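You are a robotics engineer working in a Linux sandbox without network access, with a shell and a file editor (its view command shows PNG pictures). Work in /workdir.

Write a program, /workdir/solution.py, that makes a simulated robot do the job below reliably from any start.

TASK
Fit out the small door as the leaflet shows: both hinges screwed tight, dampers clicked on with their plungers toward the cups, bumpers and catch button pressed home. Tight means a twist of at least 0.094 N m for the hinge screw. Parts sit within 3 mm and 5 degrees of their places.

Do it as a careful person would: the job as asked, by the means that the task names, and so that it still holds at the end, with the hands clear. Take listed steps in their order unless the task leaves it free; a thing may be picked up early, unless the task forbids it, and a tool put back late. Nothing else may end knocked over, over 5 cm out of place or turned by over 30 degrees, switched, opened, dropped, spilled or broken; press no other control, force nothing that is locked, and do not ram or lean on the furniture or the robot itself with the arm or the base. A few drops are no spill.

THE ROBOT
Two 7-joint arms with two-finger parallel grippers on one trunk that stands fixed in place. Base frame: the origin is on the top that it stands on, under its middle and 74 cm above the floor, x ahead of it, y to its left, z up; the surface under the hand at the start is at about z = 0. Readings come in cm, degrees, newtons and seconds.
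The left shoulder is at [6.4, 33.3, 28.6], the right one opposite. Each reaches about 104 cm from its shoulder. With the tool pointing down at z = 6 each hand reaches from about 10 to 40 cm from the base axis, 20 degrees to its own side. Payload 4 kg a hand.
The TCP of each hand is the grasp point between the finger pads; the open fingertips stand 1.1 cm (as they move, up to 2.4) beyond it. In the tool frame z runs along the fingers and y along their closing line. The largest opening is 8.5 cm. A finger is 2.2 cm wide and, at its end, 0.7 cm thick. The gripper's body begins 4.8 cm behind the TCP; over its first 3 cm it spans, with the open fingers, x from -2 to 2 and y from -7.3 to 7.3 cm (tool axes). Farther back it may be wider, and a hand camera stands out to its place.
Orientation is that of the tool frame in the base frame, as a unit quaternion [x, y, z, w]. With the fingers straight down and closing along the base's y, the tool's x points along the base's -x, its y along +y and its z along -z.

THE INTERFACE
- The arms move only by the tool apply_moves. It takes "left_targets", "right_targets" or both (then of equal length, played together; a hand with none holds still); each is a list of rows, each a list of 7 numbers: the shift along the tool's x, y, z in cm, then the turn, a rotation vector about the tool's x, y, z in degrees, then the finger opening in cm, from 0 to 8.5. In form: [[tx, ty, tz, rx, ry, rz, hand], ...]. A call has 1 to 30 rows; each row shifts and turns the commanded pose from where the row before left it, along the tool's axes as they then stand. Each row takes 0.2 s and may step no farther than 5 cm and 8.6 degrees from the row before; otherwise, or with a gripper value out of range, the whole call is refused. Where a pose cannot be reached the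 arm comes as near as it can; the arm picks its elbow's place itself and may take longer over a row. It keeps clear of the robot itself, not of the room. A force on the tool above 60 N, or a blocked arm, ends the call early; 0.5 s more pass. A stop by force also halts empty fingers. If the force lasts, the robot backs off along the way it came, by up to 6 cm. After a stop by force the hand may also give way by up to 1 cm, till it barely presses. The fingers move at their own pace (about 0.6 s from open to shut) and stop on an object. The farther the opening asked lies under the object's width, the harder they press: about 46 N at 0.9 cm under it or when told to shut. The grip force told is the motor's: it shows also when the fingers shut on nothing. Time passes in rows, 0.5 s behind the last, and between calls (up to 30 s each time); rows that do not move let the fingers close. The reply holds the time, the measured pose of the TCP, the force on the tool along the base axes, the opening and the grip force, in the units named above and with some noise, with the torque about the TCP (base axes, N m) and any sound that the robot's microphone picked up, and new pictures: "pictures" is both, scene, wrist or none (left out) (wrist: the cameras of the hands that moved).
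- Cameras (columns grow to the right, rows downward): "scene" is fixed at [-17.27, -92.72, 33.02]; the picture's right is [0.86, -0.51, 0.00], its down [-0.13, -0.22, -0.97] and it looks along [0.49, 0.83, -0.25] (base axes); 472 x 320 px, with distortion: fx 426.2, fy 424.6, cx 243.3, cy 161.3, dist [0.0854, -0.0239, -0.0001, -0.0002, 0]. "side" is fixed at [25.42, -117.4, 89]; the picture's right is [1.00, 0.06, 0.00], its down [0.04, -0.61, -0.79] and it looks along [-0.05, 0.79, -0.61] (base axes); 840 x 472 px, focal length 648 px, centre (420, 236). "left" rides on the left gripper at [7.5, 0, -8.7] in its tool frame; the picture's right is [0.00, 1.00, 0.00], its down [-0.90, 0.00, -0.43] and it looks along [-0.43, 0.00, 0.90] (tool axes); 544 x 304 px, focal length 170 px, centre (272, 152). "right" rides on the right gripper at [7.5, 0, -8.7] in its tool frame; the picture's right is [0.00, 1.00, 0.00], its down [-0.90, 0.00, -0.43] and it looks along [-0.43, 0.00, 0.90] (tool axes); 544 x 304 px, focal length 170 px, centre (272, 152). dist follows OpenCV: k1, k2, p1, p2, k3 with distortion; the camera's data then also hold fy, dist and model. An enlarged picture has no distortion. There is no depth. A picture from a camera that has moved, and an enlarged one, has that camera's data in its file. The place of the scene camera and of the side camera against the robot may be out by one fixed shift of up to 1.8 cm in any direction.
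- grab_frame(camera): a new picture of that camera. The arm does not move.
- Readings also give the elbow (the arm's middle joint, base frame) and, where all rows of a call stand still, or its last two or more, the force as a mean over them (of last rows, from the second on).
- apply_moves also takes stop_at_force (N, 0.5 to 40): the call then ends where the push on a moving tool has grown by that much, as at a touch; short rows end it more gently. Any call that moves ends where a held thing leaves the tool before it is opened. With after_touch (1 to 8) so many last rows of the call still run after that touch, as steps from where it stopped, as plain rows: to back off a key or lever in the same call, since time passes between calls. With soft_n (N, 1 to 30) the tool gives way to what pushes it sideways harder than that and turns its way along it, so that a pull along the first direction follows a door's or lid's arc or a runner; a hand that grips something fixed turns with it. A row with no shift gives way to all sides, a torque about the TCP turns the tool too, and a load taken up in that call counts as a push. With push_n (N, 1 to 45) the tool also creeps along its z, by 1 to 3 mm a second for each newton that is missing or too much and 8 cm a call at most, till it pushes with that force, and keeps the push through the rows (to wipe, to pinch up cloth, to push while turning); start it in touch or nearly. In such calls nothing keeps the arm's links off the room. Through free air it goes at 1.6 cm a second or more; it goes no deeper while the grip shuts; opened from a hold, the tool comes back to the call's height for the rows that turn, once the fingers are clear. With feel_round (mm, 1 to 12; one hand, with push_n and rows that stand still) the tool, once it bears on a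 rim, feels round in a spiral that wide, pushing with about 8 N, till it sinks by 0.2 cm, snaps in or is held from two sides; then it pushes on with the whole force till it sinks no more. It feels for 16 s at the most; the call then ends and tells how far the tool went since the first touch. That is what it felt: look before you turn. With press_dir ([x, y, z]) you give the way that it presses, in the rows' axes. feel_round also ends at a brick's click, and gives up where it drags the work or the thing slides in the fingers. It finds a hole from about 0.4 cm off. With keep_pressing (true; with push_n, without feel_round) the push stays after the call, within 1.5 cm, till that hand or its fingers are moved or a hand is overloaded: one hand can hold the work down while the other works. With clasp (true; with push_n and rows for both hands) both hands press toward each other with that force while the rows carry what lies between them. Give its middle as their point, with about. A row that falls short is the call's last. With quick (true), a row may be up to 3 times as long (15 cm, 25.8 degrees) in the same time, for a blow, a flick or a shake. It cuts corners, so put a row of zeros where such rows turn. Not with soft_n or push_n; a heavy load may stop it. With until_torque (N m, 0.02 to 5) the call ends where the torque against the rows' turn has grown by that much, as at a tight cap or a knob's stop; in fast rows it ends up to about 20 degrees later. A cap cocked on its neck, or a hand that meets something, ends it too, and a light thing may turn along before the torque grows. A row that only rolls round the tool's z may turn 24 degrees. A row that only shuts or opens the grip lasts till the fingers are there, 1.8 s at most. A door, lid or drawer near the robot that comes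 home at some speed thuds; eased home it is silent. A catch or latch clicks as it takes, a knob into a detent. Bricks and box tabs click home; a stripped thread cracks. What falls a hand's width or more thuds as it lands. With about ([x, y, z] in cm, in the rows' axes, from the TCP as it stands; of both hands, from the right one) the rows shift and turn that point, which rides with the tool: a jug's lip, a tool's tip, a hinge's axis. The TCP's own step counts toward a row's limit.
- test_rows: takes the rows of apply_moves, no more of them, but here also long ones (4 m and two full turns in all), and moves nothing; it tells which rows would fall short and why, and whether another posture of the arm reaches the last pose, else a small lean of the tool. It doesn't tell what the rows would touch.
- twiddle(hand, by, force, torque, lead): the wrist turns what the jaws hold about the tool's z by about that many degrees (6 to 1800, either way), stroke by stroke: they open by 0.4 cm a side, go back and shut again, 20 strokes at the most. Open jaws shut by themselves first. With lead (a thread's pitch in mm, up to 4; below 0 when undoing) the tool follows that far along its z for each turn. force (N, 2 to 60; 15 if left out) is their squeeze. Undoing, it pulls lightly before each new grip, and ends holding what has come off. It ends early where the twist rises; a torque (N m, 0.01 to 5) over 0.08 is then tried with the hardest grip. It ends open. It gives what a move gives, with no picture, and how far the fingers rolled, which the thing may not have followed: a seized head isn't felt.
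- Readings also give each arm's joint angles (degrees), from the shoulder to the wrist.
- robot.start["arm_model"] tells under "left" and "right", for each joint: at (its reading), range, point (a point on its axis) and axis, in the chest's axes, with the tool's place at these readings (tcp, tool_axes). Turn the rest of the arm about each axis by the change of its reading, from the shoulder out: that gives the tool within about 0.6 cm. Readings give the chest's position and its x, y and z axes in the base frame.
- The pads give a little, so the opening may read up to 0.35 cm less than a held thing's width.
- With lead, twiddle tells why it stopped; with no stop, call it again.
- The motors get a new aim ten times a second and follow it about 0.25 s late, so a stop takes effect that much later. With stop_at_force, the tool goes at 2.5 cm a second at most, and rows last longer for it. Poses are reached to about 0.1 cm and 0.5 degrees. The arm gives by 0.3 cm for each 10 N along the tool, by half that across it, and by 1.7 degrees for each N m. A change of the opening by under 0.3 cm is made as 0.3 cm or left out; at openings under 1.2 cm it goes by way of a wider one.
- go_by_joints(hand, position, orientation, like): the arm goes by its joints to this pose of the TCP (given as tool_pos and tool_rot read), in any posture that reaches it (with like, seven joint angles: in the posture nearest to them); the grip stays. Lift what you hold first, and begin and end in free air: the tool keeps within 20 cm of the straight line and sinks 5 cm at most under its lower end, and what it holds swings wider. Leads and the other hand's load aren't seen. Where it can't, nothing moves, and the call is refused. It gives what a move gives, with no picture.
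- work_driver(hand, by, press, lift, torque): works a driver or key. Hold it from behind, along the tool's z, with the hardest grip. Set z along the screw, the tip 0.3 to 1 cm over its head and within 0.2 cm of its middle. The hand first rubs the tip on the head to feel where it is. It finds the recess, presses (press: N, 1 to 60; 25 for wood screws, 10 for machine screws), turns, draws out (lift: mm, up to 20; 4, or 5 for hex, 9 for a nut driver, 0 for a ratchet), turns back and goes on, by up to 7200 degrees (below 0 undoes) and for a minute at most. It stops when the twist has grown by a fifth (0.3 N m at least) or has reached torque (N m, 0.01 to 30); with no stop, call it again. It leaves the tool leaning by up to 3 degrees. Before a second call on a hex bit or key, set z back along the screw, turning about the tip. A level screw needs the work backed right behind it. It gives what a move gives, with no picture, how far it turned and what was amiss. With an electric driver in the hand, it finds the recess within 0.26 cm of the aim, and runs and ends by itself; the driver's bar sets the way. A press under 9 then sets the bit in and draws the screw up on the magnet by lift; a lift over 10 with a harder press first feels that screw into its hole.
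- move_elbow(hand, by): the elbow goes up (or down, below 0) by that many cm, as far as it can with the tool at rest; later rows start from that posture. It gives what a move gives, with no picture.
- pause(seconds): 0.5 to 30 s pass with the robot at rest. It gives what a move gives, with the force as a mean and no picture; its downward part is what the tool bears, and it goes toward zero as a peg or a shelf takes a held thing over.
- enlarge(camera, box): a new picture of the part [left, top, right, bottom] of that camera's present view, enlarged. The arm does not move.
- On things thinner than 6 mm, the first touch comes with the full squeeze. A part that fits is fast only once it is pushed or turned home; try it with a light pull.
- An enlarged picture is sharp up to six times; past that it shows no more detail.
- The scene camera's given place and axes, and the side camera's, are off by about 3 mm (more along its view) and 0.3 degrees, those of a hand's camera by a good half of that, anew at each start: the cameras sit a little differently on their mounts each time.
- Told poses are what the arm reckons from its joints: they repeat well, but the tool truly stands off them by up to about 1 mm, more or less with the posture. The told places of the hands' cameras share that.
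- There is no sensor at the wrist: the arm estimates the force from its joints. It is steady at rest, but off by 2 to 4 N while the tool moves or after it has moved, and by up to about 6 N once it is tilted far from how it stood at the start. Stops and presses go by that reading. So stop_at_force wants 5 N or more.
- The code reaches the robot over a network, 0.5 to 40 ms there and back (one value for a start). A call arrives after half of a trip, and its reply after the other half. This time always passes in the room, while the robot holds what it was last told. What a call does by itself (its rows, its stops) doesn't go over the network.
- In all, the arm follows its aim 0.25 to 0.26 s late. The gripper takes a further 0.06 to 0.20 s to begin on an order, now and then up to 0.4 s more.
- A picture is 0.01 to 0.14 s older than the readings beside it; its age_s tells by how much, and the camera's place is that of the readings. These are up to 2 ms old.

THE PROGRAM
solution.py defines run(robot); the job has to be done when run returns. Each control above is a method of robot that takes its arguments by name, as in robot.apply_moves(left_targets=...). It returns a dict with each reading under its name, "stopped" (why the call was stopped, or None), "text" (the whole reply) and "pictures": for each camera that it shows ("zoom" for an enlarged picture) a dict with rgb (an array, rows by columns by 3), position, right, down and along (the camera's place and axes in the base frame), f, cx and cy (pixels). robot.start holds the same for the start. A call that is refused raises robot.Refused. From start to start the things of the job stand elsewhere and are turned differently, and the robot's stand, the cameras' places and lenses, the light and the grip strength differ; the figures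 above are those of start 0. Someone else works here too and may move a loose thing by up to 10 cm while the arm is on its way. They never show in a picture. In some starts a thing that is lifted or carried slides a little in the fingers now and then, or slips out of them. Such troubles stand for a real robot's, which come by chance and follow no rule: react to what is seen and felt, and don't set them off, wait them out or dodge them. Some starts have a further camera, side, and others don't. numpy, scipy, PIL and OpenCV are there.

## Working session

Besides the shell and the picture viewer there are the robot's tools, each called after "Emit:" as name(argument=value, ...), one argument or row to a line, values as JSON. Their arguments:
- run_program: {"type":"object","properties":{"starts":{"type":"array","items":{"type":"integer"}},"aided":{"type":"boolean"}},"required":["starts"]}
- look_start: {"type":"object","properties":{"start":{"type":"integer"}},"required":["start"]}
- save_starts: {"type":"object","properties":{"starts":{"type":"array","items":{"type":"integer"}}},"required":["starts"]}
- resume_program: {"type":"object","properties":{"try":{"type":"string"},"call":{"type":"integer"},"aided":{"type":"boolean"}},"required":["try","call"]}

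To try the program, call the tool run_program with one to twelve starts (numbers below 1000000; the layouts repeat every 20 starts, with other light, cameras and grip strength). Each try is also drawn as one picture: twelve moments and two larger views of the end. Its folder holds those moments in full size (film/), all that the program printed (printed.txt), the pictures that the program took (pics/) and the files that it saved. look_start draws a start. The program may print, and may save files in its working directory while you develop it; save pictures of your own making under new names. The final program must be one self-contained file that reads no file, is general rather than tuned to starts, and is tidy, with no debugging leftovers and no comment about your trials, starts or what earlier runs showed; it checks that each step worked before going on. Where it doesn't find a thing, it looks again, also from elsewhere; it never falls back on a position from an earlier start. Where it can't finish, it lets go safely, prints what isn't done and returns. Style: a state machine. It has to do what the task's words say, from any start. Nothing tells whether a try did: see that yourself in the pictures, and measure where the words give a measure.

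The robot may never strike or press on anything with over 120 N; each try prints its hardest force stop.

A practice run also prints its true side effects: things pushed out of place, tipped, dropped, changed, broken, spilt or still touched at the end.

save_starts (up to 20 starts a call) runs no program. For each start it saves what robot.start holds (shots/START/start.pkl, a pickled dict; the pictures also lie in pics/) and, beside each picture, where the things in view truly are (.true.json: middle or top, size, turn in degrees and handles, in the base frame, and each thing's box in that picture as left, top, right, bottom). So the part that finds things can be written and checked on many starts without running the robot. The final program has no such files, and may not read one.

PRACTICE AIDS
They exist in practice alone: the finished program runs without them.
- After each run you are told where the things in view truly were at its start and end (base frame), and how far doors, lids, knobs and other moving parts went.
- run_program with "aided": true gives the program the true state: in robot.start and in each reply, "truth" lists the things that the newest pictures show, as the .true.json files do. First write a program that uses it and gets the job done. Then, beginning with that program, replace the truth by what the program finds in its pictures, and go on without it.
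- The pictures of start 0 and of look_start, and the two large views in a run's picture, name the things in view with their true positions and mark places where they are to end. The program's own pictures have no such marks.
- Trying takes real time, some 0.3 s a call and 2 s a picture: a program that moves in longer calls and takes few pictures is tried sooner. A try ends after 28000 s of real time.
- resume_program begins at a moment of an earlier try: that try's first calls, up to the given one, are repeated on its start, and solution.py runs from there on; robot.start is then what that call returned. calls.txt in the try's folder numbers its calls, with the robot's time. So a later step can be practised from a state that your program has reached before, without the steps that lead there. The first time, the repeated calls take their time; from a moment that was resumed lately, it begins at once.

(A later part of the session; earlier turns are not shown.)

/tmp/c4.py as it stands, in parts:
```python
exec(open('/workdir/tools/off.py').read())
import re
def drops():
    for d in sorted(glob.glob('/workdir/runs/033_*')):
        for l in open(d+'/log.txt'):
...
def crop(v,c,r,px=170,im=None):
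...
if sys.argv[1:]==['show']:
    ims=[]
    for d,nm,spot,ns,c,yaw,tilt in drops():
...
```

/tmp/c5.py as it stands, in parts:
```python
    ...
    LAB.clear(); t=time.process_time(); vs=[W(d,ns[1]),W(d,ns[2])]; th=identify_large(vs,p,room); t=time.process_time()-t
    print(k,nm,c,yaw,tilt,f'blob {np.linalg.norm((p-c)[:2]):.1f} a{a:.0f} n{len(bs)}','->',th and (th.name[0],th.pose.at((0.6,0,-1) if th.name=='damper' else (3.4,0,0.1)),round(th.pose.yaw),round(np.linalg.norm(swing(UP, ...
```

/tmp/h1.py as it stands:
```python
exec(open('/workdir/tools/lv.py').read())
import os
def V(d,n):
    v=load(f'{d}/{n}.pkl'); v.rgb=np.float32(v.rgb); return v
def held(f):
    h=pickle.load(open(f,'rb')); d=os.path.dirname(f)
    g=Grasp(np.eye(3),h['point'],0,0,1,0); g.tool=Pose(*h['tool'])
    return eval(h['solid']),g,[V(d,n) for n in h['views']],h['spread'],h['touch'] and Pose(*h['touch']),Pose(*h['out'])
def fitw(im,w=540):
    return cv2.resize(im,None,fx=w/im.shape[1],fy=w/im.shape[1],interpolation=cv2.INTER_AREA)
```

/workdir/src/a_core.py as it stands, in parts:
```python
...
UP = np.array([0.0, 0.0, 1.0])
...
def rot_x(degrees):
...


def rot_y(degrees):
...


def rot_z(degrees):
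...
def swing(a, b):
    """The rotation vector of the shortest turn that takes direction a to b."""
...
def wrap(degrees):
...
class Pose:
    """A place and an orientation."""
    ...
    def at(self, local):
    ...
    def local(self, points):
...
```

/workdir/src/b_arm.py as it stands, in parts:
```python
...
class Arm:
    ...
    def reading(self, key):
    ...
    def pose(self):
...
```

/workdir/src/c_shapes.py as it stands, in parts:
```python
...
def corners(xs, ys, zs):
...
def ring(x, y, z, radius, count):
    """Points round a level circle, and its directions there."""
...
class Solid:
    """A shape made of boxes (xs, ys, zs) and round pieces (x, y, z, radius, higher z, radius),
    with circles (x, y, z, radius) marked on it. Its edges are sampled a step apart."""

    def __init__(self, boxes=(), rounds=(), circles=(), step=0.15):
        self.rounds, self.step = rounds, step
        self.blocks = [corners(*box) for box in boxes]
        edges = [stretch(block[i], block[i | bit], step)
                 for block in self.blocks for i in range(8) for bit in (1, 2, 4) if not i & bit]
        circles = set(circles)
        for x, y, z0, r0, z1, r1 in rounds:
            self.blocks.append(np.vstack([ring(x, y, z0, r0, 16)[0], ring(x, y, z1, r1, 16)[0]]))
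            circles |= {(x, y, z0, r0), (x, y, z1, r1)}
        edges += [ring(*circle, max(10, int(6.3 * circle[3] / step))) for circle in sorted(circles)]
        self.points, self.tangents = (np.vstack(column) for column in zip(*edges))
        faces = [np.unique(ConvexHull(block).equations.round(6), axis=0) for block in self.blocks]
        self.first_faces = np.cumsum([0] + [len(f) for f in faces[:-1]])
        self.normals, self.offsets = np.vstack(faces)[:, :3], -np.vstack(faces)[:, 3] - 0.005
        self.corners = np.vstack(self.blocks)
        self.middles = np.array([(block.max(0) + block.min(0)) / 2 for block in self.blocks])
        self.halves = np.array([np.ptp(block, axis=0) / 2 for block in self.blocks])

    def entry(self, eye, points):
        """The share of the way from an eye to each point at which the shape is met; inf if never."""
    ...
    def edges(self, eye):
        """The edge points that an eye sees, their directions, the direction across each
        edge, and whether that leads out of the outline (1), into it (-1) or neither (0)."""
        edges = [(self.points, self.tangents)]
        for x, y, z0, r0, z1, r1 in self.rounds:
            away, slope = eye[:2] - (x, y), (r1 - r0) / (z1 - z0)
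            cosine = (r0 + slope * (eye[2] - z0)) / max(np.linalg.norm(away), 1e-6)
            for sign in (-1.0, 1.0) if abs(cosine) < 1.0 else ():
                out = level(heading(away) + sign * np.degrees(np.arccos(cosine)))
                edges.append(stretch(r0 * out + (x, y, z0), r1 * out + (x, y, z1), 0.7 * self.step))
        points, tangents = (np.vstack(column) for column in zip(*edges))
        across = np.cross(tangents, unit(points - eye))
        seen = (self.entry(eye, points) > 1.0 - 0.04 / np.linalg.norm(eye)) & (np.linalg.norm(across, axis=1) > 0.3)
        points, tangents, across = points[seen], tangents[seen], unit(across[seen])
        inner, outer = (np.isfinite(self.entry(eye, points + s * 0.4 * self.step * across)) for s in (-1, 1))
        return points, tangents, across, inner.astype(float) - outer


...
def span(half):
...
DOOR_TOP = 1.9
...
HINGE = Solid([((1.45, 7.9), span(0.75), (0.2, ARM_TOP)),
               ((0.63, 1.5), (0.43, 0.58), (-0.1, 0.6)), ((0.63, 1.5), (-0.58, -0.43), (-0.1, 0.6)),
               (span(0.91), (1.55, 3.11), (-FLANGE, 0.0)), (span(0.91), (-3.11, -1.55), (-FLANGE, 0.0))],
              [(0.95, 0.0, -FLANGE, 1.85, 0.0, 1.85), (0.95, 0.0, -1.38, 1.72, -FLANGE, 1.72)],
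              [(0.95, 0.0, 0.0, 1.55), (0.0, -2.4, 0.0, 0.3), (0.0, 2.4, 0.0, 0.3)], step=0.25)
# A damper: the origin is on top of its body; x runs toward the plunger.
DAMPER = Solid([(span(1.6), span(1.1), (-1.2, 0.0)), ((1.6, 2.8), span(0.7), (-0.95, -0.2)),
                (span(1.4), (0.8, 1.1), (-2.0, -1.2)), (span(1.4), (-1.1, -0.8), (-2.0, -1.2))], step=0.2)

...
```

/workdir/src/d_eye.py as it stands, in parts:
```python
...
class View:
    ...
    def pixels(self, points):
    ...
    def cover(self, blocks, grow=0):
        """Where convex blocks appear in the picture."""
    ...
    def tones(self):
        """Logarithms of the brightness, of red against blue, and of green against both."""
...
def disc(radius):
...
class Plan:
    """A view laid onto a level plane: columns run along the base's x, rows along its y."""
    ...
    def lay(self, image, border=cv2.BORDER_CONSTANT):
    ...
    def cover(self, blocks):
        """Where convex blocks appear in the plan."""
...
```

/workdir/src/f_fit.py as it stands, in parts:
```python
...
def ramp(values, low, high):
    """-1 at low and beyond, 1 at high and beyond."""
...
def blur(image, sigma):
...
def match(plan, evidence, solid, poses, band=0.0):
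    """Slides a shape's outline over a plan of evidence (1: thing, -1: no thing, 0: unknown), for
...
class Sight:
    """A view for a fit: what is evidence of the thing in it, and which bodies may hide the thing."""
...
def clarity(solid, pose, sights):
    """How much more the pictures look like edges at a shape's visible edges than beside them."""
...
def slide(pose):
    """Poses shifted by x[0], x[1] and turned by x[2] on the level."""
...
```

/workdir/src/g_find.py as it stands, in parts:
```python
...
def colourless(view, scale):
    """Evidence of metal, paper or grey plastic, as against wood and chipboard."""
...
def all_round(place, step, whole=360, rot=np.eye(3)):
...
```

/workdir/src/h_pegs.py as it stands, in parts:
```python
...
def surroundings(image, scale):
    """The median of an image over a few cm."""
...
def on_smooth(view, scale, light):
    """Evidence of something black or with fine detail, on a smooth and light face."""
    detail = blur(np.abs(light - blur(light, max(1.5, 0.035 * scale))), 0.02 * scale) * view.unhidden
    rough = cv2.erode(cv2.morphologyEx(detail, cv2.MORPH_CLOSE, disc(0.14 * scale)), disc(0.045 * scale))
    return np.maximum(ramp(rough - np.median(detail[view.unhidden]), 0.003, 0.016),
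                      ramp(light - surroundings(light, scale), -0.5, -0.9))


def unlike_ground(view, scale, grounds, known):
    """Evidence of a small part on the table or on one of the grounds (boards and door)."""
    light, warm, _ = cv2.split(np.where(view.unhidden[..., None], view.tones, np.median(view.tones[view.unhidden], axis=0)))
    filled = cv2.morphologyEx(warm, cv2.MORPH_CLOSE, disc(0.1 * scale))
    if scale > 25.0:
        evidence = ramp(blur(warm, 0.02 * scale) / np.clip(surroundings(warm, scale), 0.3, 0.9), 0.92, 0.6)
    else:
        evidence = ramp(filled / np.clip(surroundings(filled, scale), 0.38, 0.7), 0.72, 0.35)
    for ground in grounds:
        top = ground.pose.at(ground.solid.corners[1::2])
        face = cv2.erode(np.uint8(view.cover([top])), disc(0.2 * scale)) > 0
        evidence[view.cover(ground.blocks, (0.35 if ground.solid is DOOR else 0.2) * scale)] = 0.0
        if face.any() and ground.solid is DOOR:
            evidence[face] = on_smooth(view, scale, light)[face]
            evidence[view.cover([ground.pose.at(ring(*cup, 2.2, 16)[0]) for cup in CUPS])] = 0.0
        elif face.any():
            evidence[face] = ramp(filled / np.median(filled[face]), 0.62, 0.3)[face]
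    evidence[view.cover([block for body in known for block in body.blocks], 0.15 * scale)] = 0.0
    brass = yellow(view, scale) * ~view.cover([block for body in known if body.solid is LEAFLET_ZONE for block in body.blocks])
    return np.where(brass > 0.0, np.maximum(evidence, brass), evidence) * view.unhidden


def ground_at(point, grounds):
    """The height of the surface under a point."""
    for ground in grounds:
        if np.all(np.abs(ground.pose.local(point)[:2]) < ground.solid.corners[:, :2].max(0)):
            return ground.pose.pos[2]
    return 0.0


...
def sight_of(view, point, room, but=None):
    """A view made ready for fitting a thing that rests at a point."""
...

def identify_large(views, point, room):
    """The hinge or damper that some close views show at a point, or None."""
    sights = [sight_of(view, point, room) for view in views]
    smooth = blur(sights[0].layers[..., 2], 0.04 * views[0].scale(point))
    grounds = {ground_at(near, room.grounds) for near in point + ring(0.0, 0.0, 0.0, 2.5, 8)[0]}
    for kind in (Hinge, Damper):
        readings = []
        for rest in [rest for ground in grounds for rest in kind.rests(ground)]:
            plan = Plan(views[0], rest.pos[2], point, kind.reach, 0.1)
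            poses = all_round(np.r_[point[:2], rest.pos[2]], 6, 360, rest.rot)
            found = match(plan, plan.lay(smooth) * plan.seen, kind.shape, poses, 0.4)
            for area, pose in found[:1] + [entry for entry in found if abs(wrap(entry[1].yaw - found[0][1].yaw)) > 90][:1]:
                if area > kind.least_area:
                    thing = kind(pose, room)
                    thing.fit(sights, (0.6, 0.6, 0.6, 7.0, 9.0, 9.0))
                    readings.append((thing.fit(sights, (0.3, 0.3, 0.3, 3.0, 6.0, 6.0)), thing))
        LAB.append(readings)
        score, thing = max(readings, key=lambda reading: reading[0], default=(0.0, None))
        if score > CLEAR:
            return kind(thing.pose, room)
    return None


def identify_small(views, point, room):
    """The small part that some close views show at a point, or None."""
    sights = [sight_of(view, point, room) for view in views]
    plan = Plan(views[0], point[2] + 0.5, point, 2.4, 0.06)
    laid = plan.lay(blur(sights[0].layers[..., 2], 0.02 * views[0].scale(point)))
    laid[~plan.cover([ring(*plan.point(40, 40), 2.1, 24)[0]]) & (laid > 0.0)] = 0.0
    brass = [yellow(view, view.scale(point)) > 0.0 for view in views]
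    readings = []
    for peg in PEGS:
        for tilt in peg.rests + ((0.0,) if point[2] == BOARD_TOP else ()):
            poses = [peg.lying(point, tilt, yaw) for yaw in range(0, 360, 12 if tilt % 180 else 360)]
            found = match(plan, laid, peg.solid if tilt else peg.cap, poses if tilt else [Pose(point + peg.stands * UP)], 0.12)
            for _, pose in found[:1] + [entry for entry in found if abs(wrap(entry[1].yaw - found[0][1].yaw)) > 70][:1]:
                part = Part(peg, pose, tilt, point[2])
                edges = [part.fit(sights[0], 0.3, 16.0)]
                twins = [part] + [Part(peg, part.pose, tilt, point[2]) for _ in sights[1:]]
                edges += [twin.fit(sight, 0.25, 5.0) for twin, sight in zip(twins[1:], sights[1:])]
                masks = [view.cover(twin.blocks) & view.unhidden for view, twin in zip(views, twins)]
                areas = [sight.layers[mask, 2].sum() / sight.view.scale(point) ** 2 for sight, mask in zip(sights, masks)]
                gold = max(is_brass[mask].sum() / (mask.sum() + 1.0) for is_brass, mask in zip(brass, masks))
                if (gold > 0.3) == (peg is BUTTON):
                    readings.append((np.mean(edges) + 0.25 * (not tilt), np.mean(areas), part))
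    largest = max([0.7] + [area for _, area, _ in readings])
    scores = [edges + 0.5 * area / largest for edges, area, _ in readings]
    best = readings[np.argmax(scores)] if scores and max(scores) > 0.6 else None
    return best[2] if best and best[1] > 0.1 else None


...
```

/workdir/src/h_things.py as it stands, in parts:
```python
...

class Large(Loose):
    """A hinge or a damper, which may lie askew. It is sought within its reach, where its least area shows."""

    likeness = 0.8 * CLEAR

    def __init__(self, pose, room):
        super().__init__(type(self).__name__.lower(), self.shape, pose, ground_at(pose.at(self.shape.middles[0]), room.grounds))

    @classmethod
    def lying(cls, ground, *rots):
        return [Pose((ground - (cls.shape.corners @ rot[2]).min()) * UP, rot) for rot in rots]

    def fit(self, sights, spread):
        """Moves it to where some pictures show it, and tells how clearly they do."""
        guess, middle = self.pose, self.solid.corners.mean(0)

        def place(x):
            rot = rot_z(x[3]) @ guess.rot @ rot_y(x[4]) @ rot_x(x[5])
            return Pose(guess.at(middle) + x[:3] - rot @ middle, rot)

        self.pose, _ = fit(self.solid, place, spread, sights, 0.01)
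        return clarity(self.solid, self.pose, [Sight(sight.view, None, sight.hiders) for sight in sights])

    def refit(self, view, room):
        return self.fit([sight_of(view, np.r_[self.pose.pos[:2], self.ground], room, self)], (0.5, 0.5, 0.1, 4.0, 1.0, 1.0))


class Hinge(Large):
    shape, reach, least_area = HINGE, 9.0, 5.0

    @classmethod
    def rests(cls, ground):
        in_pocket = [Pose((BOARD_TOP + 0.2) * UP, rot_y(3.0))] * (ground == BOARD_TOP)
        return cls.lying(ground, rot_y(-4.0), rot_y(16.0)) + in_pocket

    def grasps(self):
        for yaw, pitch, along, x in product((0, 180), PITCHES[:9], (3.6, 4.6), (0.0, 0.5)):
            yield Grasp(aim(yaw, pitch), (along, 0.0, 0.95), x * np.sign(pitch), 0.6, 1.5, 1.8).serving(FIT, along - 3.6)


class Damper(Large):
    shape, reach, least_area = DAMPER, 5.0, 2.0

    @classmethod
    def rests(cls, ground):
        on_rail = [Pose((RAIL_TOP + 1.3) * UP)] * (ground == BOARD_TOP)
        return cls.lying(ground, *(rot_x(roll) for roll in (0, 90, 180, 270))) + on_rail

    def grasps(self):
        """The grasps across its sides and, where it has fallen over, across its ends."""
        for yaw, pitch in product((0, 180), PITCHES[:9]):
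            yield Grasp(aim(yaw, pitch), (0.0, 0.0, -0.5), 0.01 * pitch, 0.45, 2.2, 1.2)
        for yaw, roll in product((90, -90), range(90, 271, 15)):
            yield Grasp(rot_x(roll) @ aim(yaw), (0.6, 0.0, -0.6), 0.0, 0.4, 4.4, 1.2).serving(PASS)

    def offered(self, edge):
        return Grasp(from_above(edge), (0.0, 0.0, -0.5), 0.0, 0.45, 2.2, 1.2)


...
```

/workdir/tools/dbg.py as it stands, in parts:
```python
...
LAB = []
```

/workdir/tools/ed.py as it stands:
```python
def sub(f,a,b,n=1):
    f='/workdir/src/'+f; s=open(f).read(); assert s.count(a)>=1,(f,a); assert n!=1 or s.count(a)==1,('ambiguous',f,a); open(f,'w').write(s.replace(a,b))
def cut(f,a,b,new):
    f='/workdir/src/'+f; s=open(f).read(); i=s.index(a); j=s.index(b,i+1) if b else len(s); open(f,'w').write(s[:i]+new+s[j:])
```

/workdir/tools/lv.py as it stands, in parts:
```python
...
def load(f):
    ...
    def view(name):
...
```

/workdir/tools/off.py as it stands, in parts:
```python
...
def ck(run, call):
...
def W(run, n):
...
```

```bash
cd /workdir; python3 - <<'E'
exec(open('/workdir/tools/ed.py').read())
sub('h_pegs.py','            return ground.pose.pos[2]\n','            return float(ground.pose.pos[2])\n')
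E
cat > /tmp/two <<'E'
#!/bin/sh
(python3 $1 0 > /tmp/o0 2>&1 & python3 $1 1 > /tmp/o1 2>&1; wait); sort -n /tmp/o0 /tmp/o1 | sed "s/'//g; s/array//g; s/  */ /g" | cut -c1-${W:-220}
E
chmod +x /tmp/two; /tmp/two /tmp/c5.py
```

```text
0 damper [32.4 -4.1 2.9] -79.0 180.0 blob 0.1 a12 n8 -> None [[0.04/2, 0.03/17, 0.03/11], [0.21/2, 0.14/171, 0.08/92]] 5s
1 hinge [35.6 0.7 3.1] 167.0 16.0 blob 2.9 a0 n13 -> None [[0.08/16, 0.06/7, 0.04/8], [0.08/94, 0.06/88, 0.06/173]] 5s
2 hinge [30.9 39.1 2.4] -105.0 3.0 blob 0.0 a-1 n5 -> (h, ([30.96, 38.99, 2.36]), 165, 3) [[0.33/3, 0.20/6, 0.15/10]] 3s
3 damper [24. 37.1 3.3] -96.0 90.0 blob 0.1 a9 n4 -> (h, ([30.98, 39.01, 2.36]), 165, 4) [[0.37/4, 0.17/7, 0.16/14]] 3s
4 damper [26.3 17.4 3.7] -86.0 0.0 blob 0.3 a10 n6 -> (h, ([36.36, 18.15, 2.59]), -176, 3) [[0.50/3, 0.24/18, 0.20/4]] 3s
5 damper [29.3 -1.5 3. ] 140.0 90.0 blob 0.5 a12 n7 -> (d, ([29.26, -1.6 , 2.9 ]), 62, 94) [[0.04/6, 0.04/15, 0.03/3], [0.26/94, 0.15/92, 0.15/88]] 5s
6 hinge [23.3 1.5 3.1] 169.0 16.0 blob 1.5 a25 n8 -> (h, ([23.2 , 1.43, 3.12]), 78, 15) [[0.40/15, 0.05/5, 0.05/21]] 2s
7 hinge [39.3 21.7 3.4] 60.0 16.0 blob 1.3 a23 n2 -> (h, ([39.23, 21.6 , 3.43]), -30, 16) [[0.28/16, 0.16/7, 0.12/5]] 3s
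8 damper [44.5 -4.4 2.9] -117.0 180.0 blob 0.9 a11 n10 -> None [[0.03/14, 0.02/3], [0.23/178, 0.19/2, 0.18/88]] 6s
9 damper [ 26.7 -23.2 2.9] -55.0 180.0 blob 0.2 a13 n8 -> None [[0.04/16, 0.04/5, 0.03/17], [0.18/87, 0.16/87, 0.16/96]] 5s
10 damper [26.5 12.5 3.7] -90.0 0.0 blob 0.2 a10 n6 -> None [[0.06/4, 0.04/6], [0.25/3, 0.25/3, 0.19/91]] 4s
11 hinge [ 36.3 -15.1 3.1] 172.0 16.0 blob 1.2 a19 n10 -> None [[0.10/1, 0.09/15, 0.02/7], [0.10/87, 0.09/96, 0.08/172]] 5s
12 damper [25.5 17.7 3.2] -79.0 180.0 blob 0.0 a10 n2 -> None [[0.14/13, 0.06/5, 0.05/9], [0.19/1, 0.14/10, 0.14/97]] 6s
13 damper [26.9 -1.6 2.9] 71.0 0.0 blob 0.3 a7 n10 -> (d, ([26.87, -1.45, 2.63]), 161, 5) [[], [0.34/5, 0.26/91, 0.22/92]] 3s
14 hinge [29.5 3.2 3.4] 35.0 0.0 blob 1.6 a26 n10 -> (h, ([29.51, 3.42, 3.39]), -55, 0) [[0.34/0, 0.12/14, 0.06/10]] 2s
15 damper [ 8.3 27.1 1. ] 124.0 180.0 blob 0.3 a10 n3 -> None [[0.09/4, 0.05/10], [0.25/175, 0.17/89, 0.16/176]] 4s
16 damper [6.9 0.2 1. ] -51.0 0.0 blob 0.7 a5 n12 -> None [[0.07/2, 0.06/18, 0.05/14], [0.26/11, 0.18/172, 0.15/99]] 4s
17 damper [34.1 -3.4 3. ] 84.0 90.0 blob 0.2 a12 n8 -> (d, ([33.83, -3.53, 3.25]), 4, 4) [[0.05/3, 0.03/11, 0.02/10], [0.34/4, 0.29/97, 0.26/91]] 4s
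18 hinge [20.2 23.8 1.3] 18.0 22.0 blob 1.2 a22 n5 -> (h, ([20.2 , 23.83, 1.33]), -68, 21) [[0.32/21, 0.32/21, 0.13/10]] 6s
19 hinge [29.4 23.4 3.7] -44.0 0.0 blob 1.3 a26 n9 -> (h, ([29.51, 23.46, 3.7 ]), -134, 1) [[0.32/1, 0.31/1, 0.27/1]] 3s
```

```bash
cd /workdir; cat > /tmp/c6.py <<'E'
exec(open('/tmp/c4.py').read().split("if sys.argv")[0])
ims=[]
for k,(d,nm,spot,ns,c,yaw,tilt) in enumerate(drops()):
    if k not in (0,5,8,9,12,13,16,17,3): continue
    col=[]
    for n in ns[1:]:
        v=W(d,n); im=np.clip(255*(v.rgb/255)**0.55,0,255).astype(np.uint8); col.append(crop(v,c,3.3,210,im))
    ims.append(np.vstack(col))
cv2.imwrite('/workdir/view/a.png',np.hstack(ims)[...,::-1])
E
python3 /tmp/c6.py
```

```text
(no output)
```

View /workdir/view/a.png

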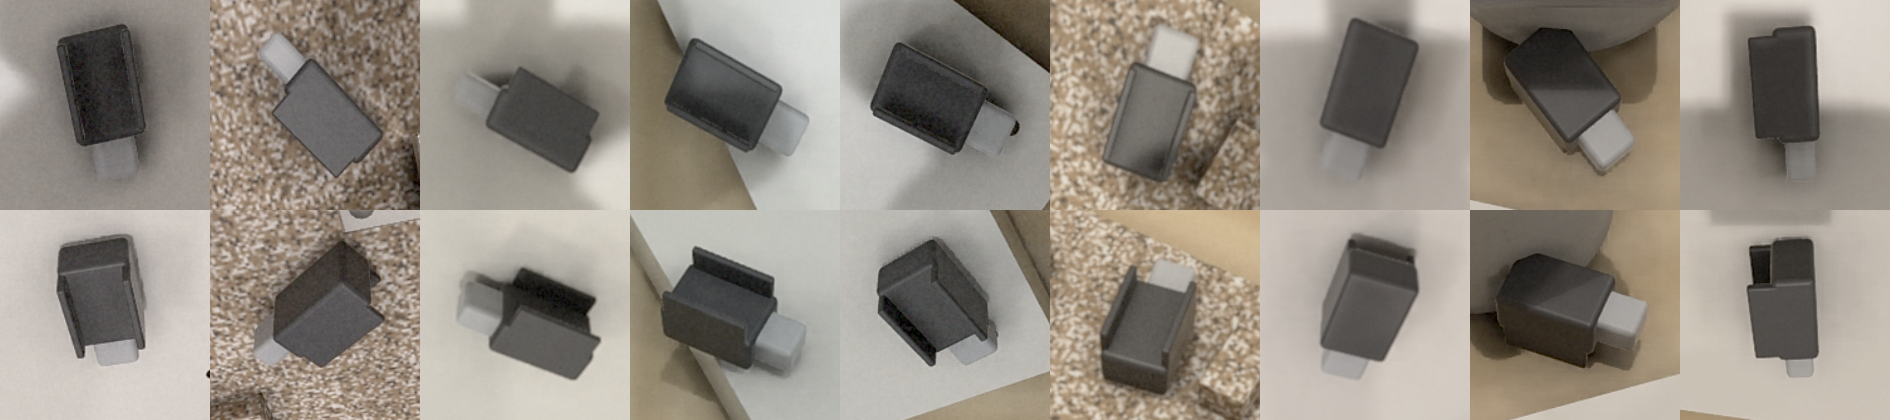

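```bash
cd /workdir; cat > /tmp/ed3.py <<'E'
exec(open('/workdir/tools/ed.py').read())
sub('h_pegs.py','ramp(rough - np.median(detail[view.unhidden]), 0.003, 0.016)','ramp(rough - 1.3 * surroundings(detail, 1.6 * scale), 0.002, 0.015)')
cut('h_pegs.py','def identify_large(','def identify_small(','''def identify_large(views, point, room):
    """The hinge or damper that some close views show at a point, or None."""
    sights, scale = [sight_of(view, point, room) for view in views], views[0].scale(point)
    smooth = blur(sights[0].layers[..., 2], 0.04 * scale)
    if point[2] == DOOR_TOP:
        smooth = cv2.morphologyEx(smooth, cv2.MORPH_CLOSE, disc(0.8 * scale))
    grounds = {ground_at(near, room.grounds) for near in point + ring(0.0, 0.0, 0.0, 2.5, 8)[0]}
    for kind in (Hinge, Damper):
        readings, own = [], [kind.sight(sight, point) for sight in sights]
        for rest in [rest for ground in grounds for rest in kind.rests(ground)]:
            plan = Plan(views[0], rest.pos[2], point, kind.reach, 0.1)
            poses = all_round(np.r_[point[:2], rest.pos[2]], 6, 360, rest.rot)
            found = match(plan, plan.lay(smooth) * plan.seen, kind.shape, poses, 0.4)
            for area, pose in found[:1] + [entry for entry in found if abs(wrap(entry[1].yaw - found[0][1].yaw)) > 150][:1]:
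                if area > kind.least_area:
                    thing = kind(pose, room)
                    thing.fit(own, (0.8, 0.8, 0.4, 10.0, 8.0, 8.0))
                    readings.append((thing.fit(own, (0.3, 0.3, 0.3, 3.0, 6.0, 6.0)), thing))
        LAB.append(readings)
        score, thing = max(readings, key=lambda reading: reading[0], default=(0.0, None))
        if score > kind.likeness and np.linalg.norm((thing.middle - point)[:2]) < 0.5 * kind.reach:
            return kind(thing.pose, room)
    return None


''')
sub('h_pegs.py','def unlike_ground(','''def black(view, point):
    """Evidence of black plastic near a point."""
    scale = view.scale(point)
    light = blur(view.tones[..., 0], 0.025 * scale)
    near = view.cover([ring(*point[:2], point[2] + 1.0, 3.5, 16)[0]]) & view.unhidden
    darkest, ground = np.percentile(light[near] if near.any() else light, (8, 60))
    return np.minimum(ramp(light, ground - 0.2 * (ground - darkest), darkest + 0.45 * (ground - darkest)), colourless(view, scale))


def unlike_ground(''')
cut('h_things.py','class Large(','class Hinge(','''class Large(Loose):
    """A hinge or a damper, which may lie askew. It is sought within its reach, where its least area shows."""

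    def __init__(self, pose, room):
        super().__init__(type(self).__name__.lower(), self.shape, pose, 0.0)
        self.ground = ground_at(self.middle, room.grounds)

    @property
    def middle(self):
        return self.pose.at(self.solid.middles[0])

    @classmethod
    def lying(cls, ground, *rots):
        return [Pose((ground - (cls.shape.corners @ rot[2]).min()) * UP, rot) for rot in rots]

    @staticmethod
    def sight(sight, point):
        return sight

    def fit(self, sights, spread):
        """Moves it to where some pictures show it, and tells how clearly they do."""
        guess, middle = self.pose, self.solid.corners.mean(0)

        def place(x):
            rot = rot_z(x[3]) @ guess.rot @ rot_y(x[4]) @ rot_x(x[5])
            return Pose(guess.at(middle) + x[:3] - rot @ middle, rot)

        self.pose, _ = fit(self.solid, place, spread, sights, 0.01)
        return clarity(self.solid, self.pose, sights)

    def refit(self, view, room):
        point = np.r_[self.middle[:2], self.ground]
        return self.fit([self.sight(sight_of(view, point, room, self), point)], (0.5, 0.5, 0.1, 4.0, 1.0, 1.0))


''')
sub('h_things.py','''    shape, reach, least_area = HINGE, 9.0, 5.0
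''','''    shape, reach, least_area, likeness = HINGE, 9.0, 5.0, 0.25
''')
sub('h_things.py','''    shape, reach, least_area = DAMPER, 5.0, 2.0
''','''    shape, reach, least_area, likeness = DAMPER, 5.0, 1.0, 0.25

    @staticmethod
    def sight(sight, point):
        return Sight(sight.view, black(sight.view, point), sight.hiders)
''')
sub('c_shapes.py','(span(1.4), (0.8, 1.1), (-2.0, -1.2)), (span(1.4), (-1.1, -0.8), (-2.0, -1.2))','(span(1.4), (0.87, 1.1), (-2.0, -1.2)), (span(1.4), (-1.1, -0.87), (-2.0, -1.2))')
E
python3 /tmp/ed3.py; /tmp/two /tmp/c5.py
```

```text
0 damper [32.4 -4.1 2.9] -79.0 180.0 blob 0.2 a7 n7 -> (d, ([32.33, -4.12, 2.75]), -169, 179) [[0.05/6, 0.04/18, 0.04/4], [0.46/179, 0.38/5, 0.31/81]] 5s
1 hinge [35.6 0.7 3.1] 167.0 16.0 blob 1.4 a17 n9 -> None [[0.11/6, 0.07/19, 0.05/23], [0.31/13, 0.27/7, 0.15/175]] 5s
2 hinge [30.9 39.1 2.4] -105.0 3.0 blob 0.0 a-1 n5 -> (h, ([30.96, 38.99, 2.37]), 165, 4) [[0.60/4, 0.37/4, 0.26/16]] 3s
3 damper [24. 37.1 3.3] -96.0 90.0 blob 0.1 a9 n4 -> (d, ([23.92, 37.01, 3.24]), -163, 90) [[0.64/4, 0.39/7, 0.26/4], [0.44/90, 0.38/88, 0.33/90]] 6s
4 damper [26.3 17.4 3.7] -86.0 0.0 blob 0.3 a10 n6 -> (d, ([26.27, 17.46, 3.34]), 4, 2) [[0.73/3, 0.55/5, 0.45/19], [0.44/2, 0.35/3, 0.29/89]] 6s
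5 damper [29.3 -1.5 3. ] 140.0 90.0 blob 0.6 a11 n7 -> (d, ([29.2 , -1.59, 2.82]), 63, 6) [[0.04/17, 0.03/3], [0.42/6, 0.41/96, 0.31/87]] 4s
6 hinge [23.3 1.5 3.1] 169.0 16.0 blob 1.3 a18 n8 -> (h, ([23.19, 1.43, 3.1 ]), 78, 15) [[0.41/15, 0.19/3, 0.04/8]] 2s
7 hinge [39.3 21.7 3.4] 60.0 16.0 blob 1.3 a23 n2 -> (h, ([39.22, 21.6 , 3.43]), -30, 16) [[0.53/16, 0.34/6, 0.22/4]] 3s
8 damper [44.5 -4.4 2.9] -117.0 180.0 blob 0.6 a8 n11 -> (d, ([44.38, -4.52, 2.64]), 153, 89) [[0.06/19, 0.06/5, 0.05/6], [0.43/89, 0.38/95, 0.35/2]] 10s
9 damper [ 26.7 -23.2 2.9] -55.0 180.0 blob 0.2 a8 n8 -> (d, ([ 26.77, -23.25, 2.75]), -145, 4) [[0.04/4, 0.04/5, 0.04/13], [0.26/4, 0.22/174, 0.22/179]] 5s
10 damper [26.5 12.5 3.7] -90.0 0.0 blob 0.2 a10 n6 -> (d, ([26.49, 12.47, 3.52]), 0, 1) [[0.10/4], [0.52/1, 0.45/2, 0.35/91]] 4s
11 hinge [ 36.3 -15.1 3.1] 172.0 16.0 blob 1.0 a15 n9 -> (h, ([ 36.21, -15.22, 3.04]), 82, 16) [[0.35/16, 0.23/5, 0.10/9]] 2s
12 damper [25.5 17.7 3.2] -79.0 180.0 blob 0.0 a10 n2 -> (d, ([25.51, 17.66, 3.11]), -169, 177) [[0.18/14, 0.07/6, 0.05/3], [0.42/177, 0.29/5, 0.25/1]] 5s
13 damper [26.9 -1.6 2.9] 71.0 0.0 blob 0.3 a6 n10 -> (d, ([26.85, -1.5 , 2.61]), 161, 4) [[], [0.53/4, 0.51/4, 0.43/90]] 3s
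14 hinge [29.5 3.2 3.4] 35.0 0.0 blob 1.5 a20 n10 -> (h, ([29.52, 3.42, 3.39]), -55, 0) [[0.33/0, 0.10/22, 0.09/18]] 2s
15 damper [ 8.3 27.1 1. ] 124.0 180.0 blob 0.3 a10 n3 -> (d, ([ 8.32, 27.21, 0.91]), 34, 178) [[0.13/5, 0.09/14], [0.36/178, 0.28/95, 0.27/177]] 4s
16 damper [6.9 0.2 1. ] -51.0 0.0 blob 0.7 a5 n12 -> (d, ([6.66, 0.31, 0.71]), 39, 4) [[0.12/21, 0.12/2, 0.07/5], [0.39/4, 0.32/11, 0.31/95]] 4s
17 damper [34.1 -3.4 3. ] 84.0 90.0 blob 0.2 a8 n7 -> (d, ([34.13, -3.52, 2.94]), 4, 3) [[0.05/5, 0.04/14, 0.04/5], [0.60/3, 0.56/90, 0.44/89]] 5s
18 hinge [20.2 23.8 1.3] 18.0 22.0 blob 1.2 a22 n5 -> (h, ([20.21, 23.83, 1.32]), -68, 21) [[0.48/21, 0.28/10, 0.25/6]] 5s
19 hinge [29.4 23.4 3.7] -44.0 0.0 blob 1.3 a26 n9 -> (h, ([29.51, 23.46, 3.71]), -134, 0) [[0.57/0, 0.38/2, 0.37/6]] 3s
```

```bash
cd /workdir; python3 - <<'E'
import json,glob
for t in json.load(open(glob.glob('/workdir/shots/0/**/*left.true.json',recursive=True)[0])):
    if 'damper' in t.get('name','') : print(t)
E
grep -n "def draw" -A16 tools/lv.py /tmp/h1.py | cut -c1-200 | head -24
cat > /tmp/c7.py <<'E'
exec(open('/tmp/c4.py').read().split("if sys.argv")[0])
ims=[]
for k,(d,nm,spot,ns,c,yaw,tilt) in enumerate(drops()):
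    if k not in (5,8,9,17,13,3): continue
    j=ck(d,ns[2]); room=j.room; room.loose[:]=[]; vs=[W(d,n) for n in ns[1:]]; g=ground_at(c,room.grounds) or (1.9 if k==8 else 0); p=np.r_[c[:2],g]
    own=[Damper.sight(sight_of(v,p,room),p) for v in vs]; best=[]
    for rest in Damper.rests(g)[:4]:
        if abs(np.linalg.norm(swing(UP,rest.rot[:,2]))-tilt)>5: continue
        for y in range(0,360,15):
            rot=rot_z(y)@rest.rot; pos=c-rot@[0.6,0,-1.0]; pos[2]=rest.pos[2]
            pose,s=fit(DAMPER,slide(Pose(pos,rot)),(0.3,0.3,9),own); best.append((s,pose))
    s,pose=max(best,key=lambda e:e[0]); col=[]
    for v,si in zip(vs,own):
        im=np.clip(255*(v.rgb/255)**0.55,0,255).astype(np.uint8); im=crop(v,c,2.9,300,im)
        pts=pose.at(DAMPER.edges(pose.local(v.camera.pos))[0]); kk=300/(2*2.9*v.scale(c))
        for q in (v.pixels(pts)-v.pixels(c))*kk+150: cv2.circle(im,tuple(np.int32(q*16)),16,(255,0,0),-1,cv2.LINE_AA,4)
        col.append(im)
    col.append(crop(vs[1],c,2.9,300,np.dstack([np.uint8((own[1].layers[...,2]+1)*127)]*3)))
    ims.append(np.vstack(col)); print(k,s)
cv2.imwrite('/workdir/view/a.png',np.hstack(ims)[...,::-1])
E
python3 /tmp/c7.py
```

```text
tools/lv.py:41:def draw(view, bodies, around=None, size=None, scale=3, base=None):
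tools/lv.py-42-    im = np.clip(view.rgb if base is None else np.dstack([base*100+128]*3),0,255)
tools/lv.py-43-    if around is None: lo=np.zeros(2,int); hi=np.array(im.shape[1::-1])
tools/lv.py-44-    else:
tools/lv.py-45-        c=view.pixels(np.array(around,float)); r=size*view.scale(np.array(around,float)); lo=np.round(c-r).astype(int); hi=np.round(c+r).astype(int)
tools/lv.py-46-        scale = scale/(hi[0]-lo[0]) if scale>20 else scale
tools/lv.py-47-    M=np.array([[scale,0,-lo[0]*scale],[0,scale,-lo[1]*scale]],float)
tools/lv.py-48-    out=cv2.warpAffine(im,M,tuple(np.round((hi-lo)*scale).astype(int)),flags=cv2.INTER_CUBIC).clip(0,255).astype(np.uint8)
tools/lv.py-49-    for b,col in zip(bodies,[(0,255,0),(255,0,0),(0,200,255),(255,0,255)]*9):
tools/lv.py-50-        p=b.solid.edges(b.pose.local(view.camera.pos))[0]
tools/lv.py-51-        for q in (view.pixels(b.pose.at(p))-lo)*scale: cv2.circle(out,tuple(np.round(np.clip(q,-9999,9999)*8).astype(int)),5,col,-1,cv2.LINE_AA,3)
tools/lv.py-52-    return out
tools/lv.py-53-def hinge_truth(t):
tools/lv.py-54-    rot = rot_z(t['yaw']-90) @ rot_y(t['tilt'])
tools/lv.py-55-    return Pose(np.array(t['centre']) - rot @ [3.45,0,0.12], rot)
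tools/lv.py-56-def P(t,z,dy=0): return Pose([*t['centre'][:2],z],rot_z(t['yaw']+dy))
tools/lv.py-57-def scene(n):
3 0.5834248622949368
5 0.4390463951606371Traceback (most recent call last):
  File "<stdin>", line 3, in <module>
AttributeError: 'str' object has no attribute 'get'
Traceback (most recent call last):
  File "/tmp/c7.py", line 12, in <module>
    s,pose=max(best,key=lambda e:e[0]); col=[]
           ~~~^^^^^^^^^^^^^^^^^^^^^^^^
ValueError: max() iterable argument is empty
```

View /workdir/view/a.png

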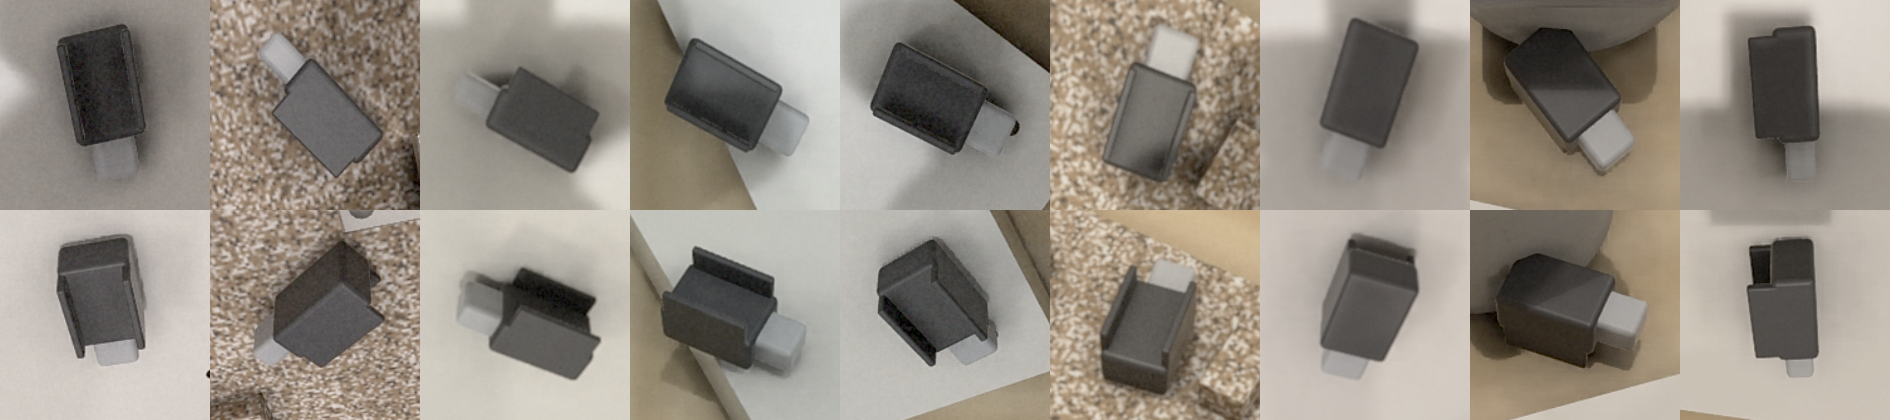

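```bash
cd /workdir; grep -h -o '"name": "clip-on damper"[^}]*' $(ls shots/0/*/*left.true.json shots/0/*left.true.json 2>/dev/null| head -1) | head -1; python3 - <<'E'
import json,glob
d=json.load(open(glob.glob('/workdir/shots/0/**/*side.true.json',recursive=True)[0]))
L=d if isinstance(d,list) else [v for v in d.values() if isinstance(v,list)][0]
print([t for t in L if 'damper' in str(t)][:1])
E
sed -i 's/abs(np.linalg.norm(swing(UP,rest.rot\[:,2\]))-tilt)/abs(np.degrees(np.arccos(rest.rot[2,2]))-tilt)/' /tmp/c7.py; python3 /tmp/c7.py && echo ok
```

```text
"name": "clip-on damper", "centre": [27.8, 22.1, 3.7], "size": [2.2, 4.4, 2.0], "yaw": -90.0, "tilt": 0, "foot_top_z": [2.7, 4.7], "box": [460, 0, 488, 16]
[{'name': 'clip-on damper', 'centre': [27.8, 22.1, 3.7], 'size': [2.2, 4.4, 2.0], 'yaw': -90.0, 'tilt': 0, 'foot_top_z': [2.7, 4.7], 'box': [455, 159, 472, 170]}]
3 0.5834248622949368
5 0.4390463951606371
8 0.582504771082509
9 0.4698810037365155
13 0.4965682505530229
17 0.6741794914806277
ok
```

View /workdir/view/a.png

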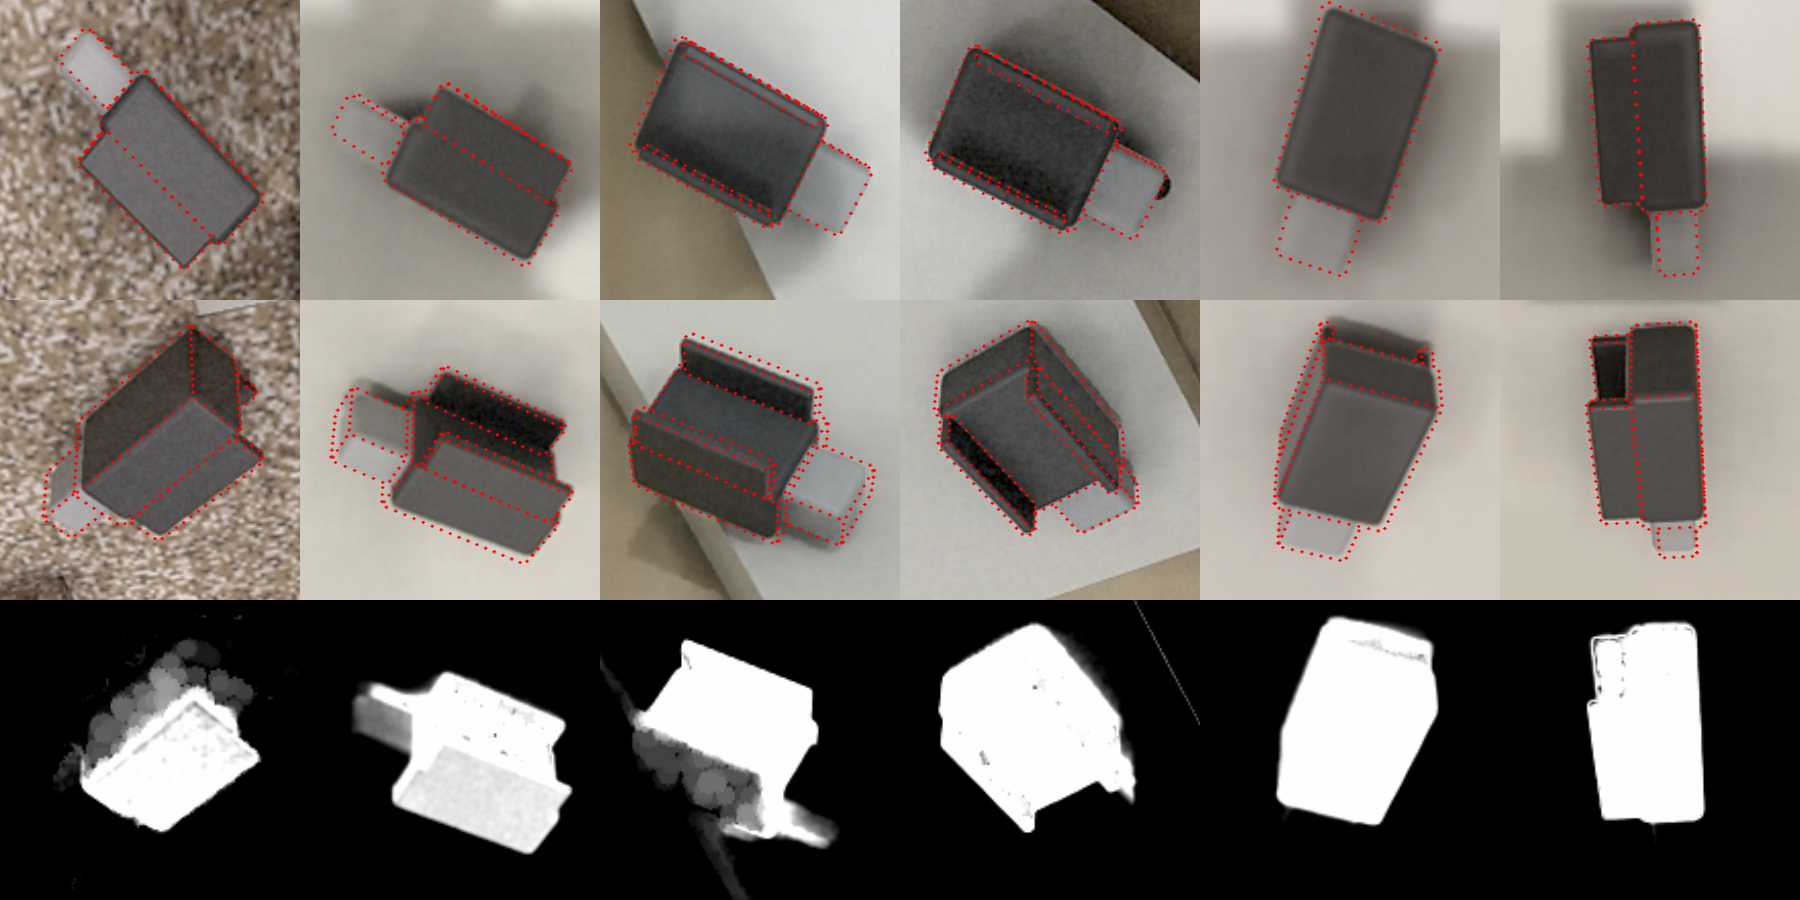

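```bash
cd /workdir; cat > /tmp/ed4.py <<'E'
exec(open('/workdir/tools/ed.py').read())
sub('c_shapes.py','''with circles (x, y, z, radius) marked on it. Its edges are sampled a step apart."""''','''with circles (x, y, z, radius) marked on it. Its edges are sampled a step apart; those within
    the box called seams do not show."""''')
sub('c_shapes.py','circles=(), step=0.15):','circles=(), step=0.15, seams=((0.0, 0.0),) * 3):')
sub('c_shapes.py','''        self.points, self.tangents = (np.vstack(column) for column in zip(*edges))
''','''        points, tangents = (np.vstack(column) for column in zip(*edges))
        shown = np.any(np.abs(points - np.mean(seams, axis=1)) >= np.ptp(seams, axis=1) / 2, axis=1)
        self.points, self.tangents = points[shown], tangents[shown]
''')
cut('c_shapes.py','DAMPER = Solid(','\n\n\nSTEM','''DAMPER = Solid([(span(1.56), span(1.06), (-1.15, -0.03)), ((1.56, 2.74), span(0.66), (-0.97, -0.23)),
                (span(1.38), (0.86, 1.06), (-1.98, -1.15)), (span(1.38), (-1.06, -0.86), (-1.98, -1.15))],
               step=0.2, seams=(span(1.4), span(1.1), (-1.2, -1.1)))''')
sub('h_pegs.py','colourless(view, scale))\n','ramp(blur(view.tones[..., 1], 0.05 * scale), 0.6, 0.3))\n')
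sub('h_pegs.py','''                    thing.fit(own, (0.8, 0.8, 0.4, 10.0, 8.0, 8.0))
                    readings.append((thing.fit(own, (0.3, 0.3, 0.3, 3.0, 6.0, 6.0)), thing))
''','''                    thing.fit(own, (0.8, 0.8, 0.4 * kind.askew, 12.0, 8.0 * kind.askew, 8.0 * kind.askew))
                    readings.append((thing.fit(own, (0.3, 0.3, 0.3 * kind.askew, 4.0, 6.0 * kind.askew, 6.0 * kind.askew)), thing))
''')
sub('h_things.py','shape, reach, least_area, likeness = HINGE, 9.0, 5.0, 0.25','shape, reach, least_area, likeness, askew = HINGE, 9.0, 5.0, 0.25, 1.0')
sub('h_things.py','shape, reach, least_area, likeness = DAMPER, 5.0, 1.0, 0.25','shape, reach, least_area, likeness, askew = DAMPER, 5.0, 1.0, 0.25, 0.1')
E
python3 /tmp/ed4.py; sed -i 's/np.linalg.norm(swing(UP,x.pose.rot\[:,2\]))/np.degrees(np.arccos(x.pose.rot[2,2]))/; s/round(np.linalg.norm(swing(UP,th.pose.rot\[:,2\])))/round(np.degrees(np.arccos(th.pose.rot[2,2])))/' /tmp/c5.py; /tmp/two /tmp/c5.py | grep -v "^[0-9]* hinge.*(h" | sed 's/blob.*-> //'
```

```text
0 damper [32.4 -4.1 2.9] -79.0 180.0 (d, ([32.34, -4.14, 2.88]), -169, 179) [[0.07/4, 0.05/14, 0.04/9], [0.50/179, 0.32/0, 0.23/90]] 4s
1 hinge [35.6 0.7 3.1] 167.0 16.0 None [[0.10/16, 0.10/13, 0.05/23], [0.13/90, 0.12/180, 0.09/90]] 5s
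3 damper [24. 37.1 3.3] -96.0 90.0 (d, ([23.92, 37.03, 3.27]), -164, 90) [[0.63/4, 0.40/7, 0.22/19], [0.48/90, 0.47/90, 0.29/90]] 6s
4 damper [26.3 17.4 3.7] -86.0 0.0 (d, ([26.45, 17.31, 3.72]), 5, 0) [[0.77/3, 0.46/19, 0.44/3], [0.35/0, 0.23/90, 0.20/0]] 6s
5 damper [29.3 -1.5 3. ] 140.0 90.0 (d, ([29.17, -1.6 , 2.92]), 62, 90) [[0.04/16, 0.03/2], [0.56/90, 0.49/90, 0.36/90]] 3s
8 damper [44.5 -4.4 2.9] -117.0 180.0 (d, ([44.46, -4.46, 2.81]), 154, 179) [[0.09/6, 0.05/6, 0.05/17], [0.55/179, 0.44/0, 0.37/90]] 8s
9 damper [ 26.7 -23.2 2.9] -55.0 180.0 (d, ([ 26.59, -23.18, 2.91]), -146, 180) [[0.06/9, 0.05/13, 0.04/18], [0.55/180, 0.35/0, 0.25/0]] 4s
10 damper [26.5 12.5 3.7] -90.0 0.0 (d, ([26.51, 12.48, 3.71]), 1, 0) [[0.10/4], [0.60/0, 0.32/0, 0.17/90]] 3s
12 damper [25.5 17.7 3.2] -79.0 180.0 (d, ([25.47, 17.69, 3.22]), -168, 179) [[0.17/14, 0.07/6, 0.05/2], [0.47/179, 0.30/0, 0.29/90]] 4s
13 damper [26.9 -1.6 2.9] 71.0 0.0 (d, ([26.94, -1.47, 2.84]), 161, 1) [[], [0.75/1, 0.69/1, 0.50/90]] 2s
15 damper [ 8.3 27.1 1. ] 124.0 180.0 (d, ([ 8.33, 27.18, 0.98]), 34, 180) [[0.13/5, 0.10/13], [0.60/180, 0.39/0, 0.25/179]] 4s
16 damper [6.9 0.2 1. ] -51.0 0.0 (d, ([6.9 , 0.19, 0.98]), 39, 1) [[0.12/2, 0.09/18, 0.08/2], [0.55/1, 0.43/0, 0.30/91]] 4s
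17 damper [34.1 -3.4 3. ] 84.0 90.0 (d, ([34.12, -3.39, 3. ]), 4, 90) [[0.05/15, 0.04/5, 0.04/3], [0.85/90, 0.71/90, 0.66/90]] 4s
```

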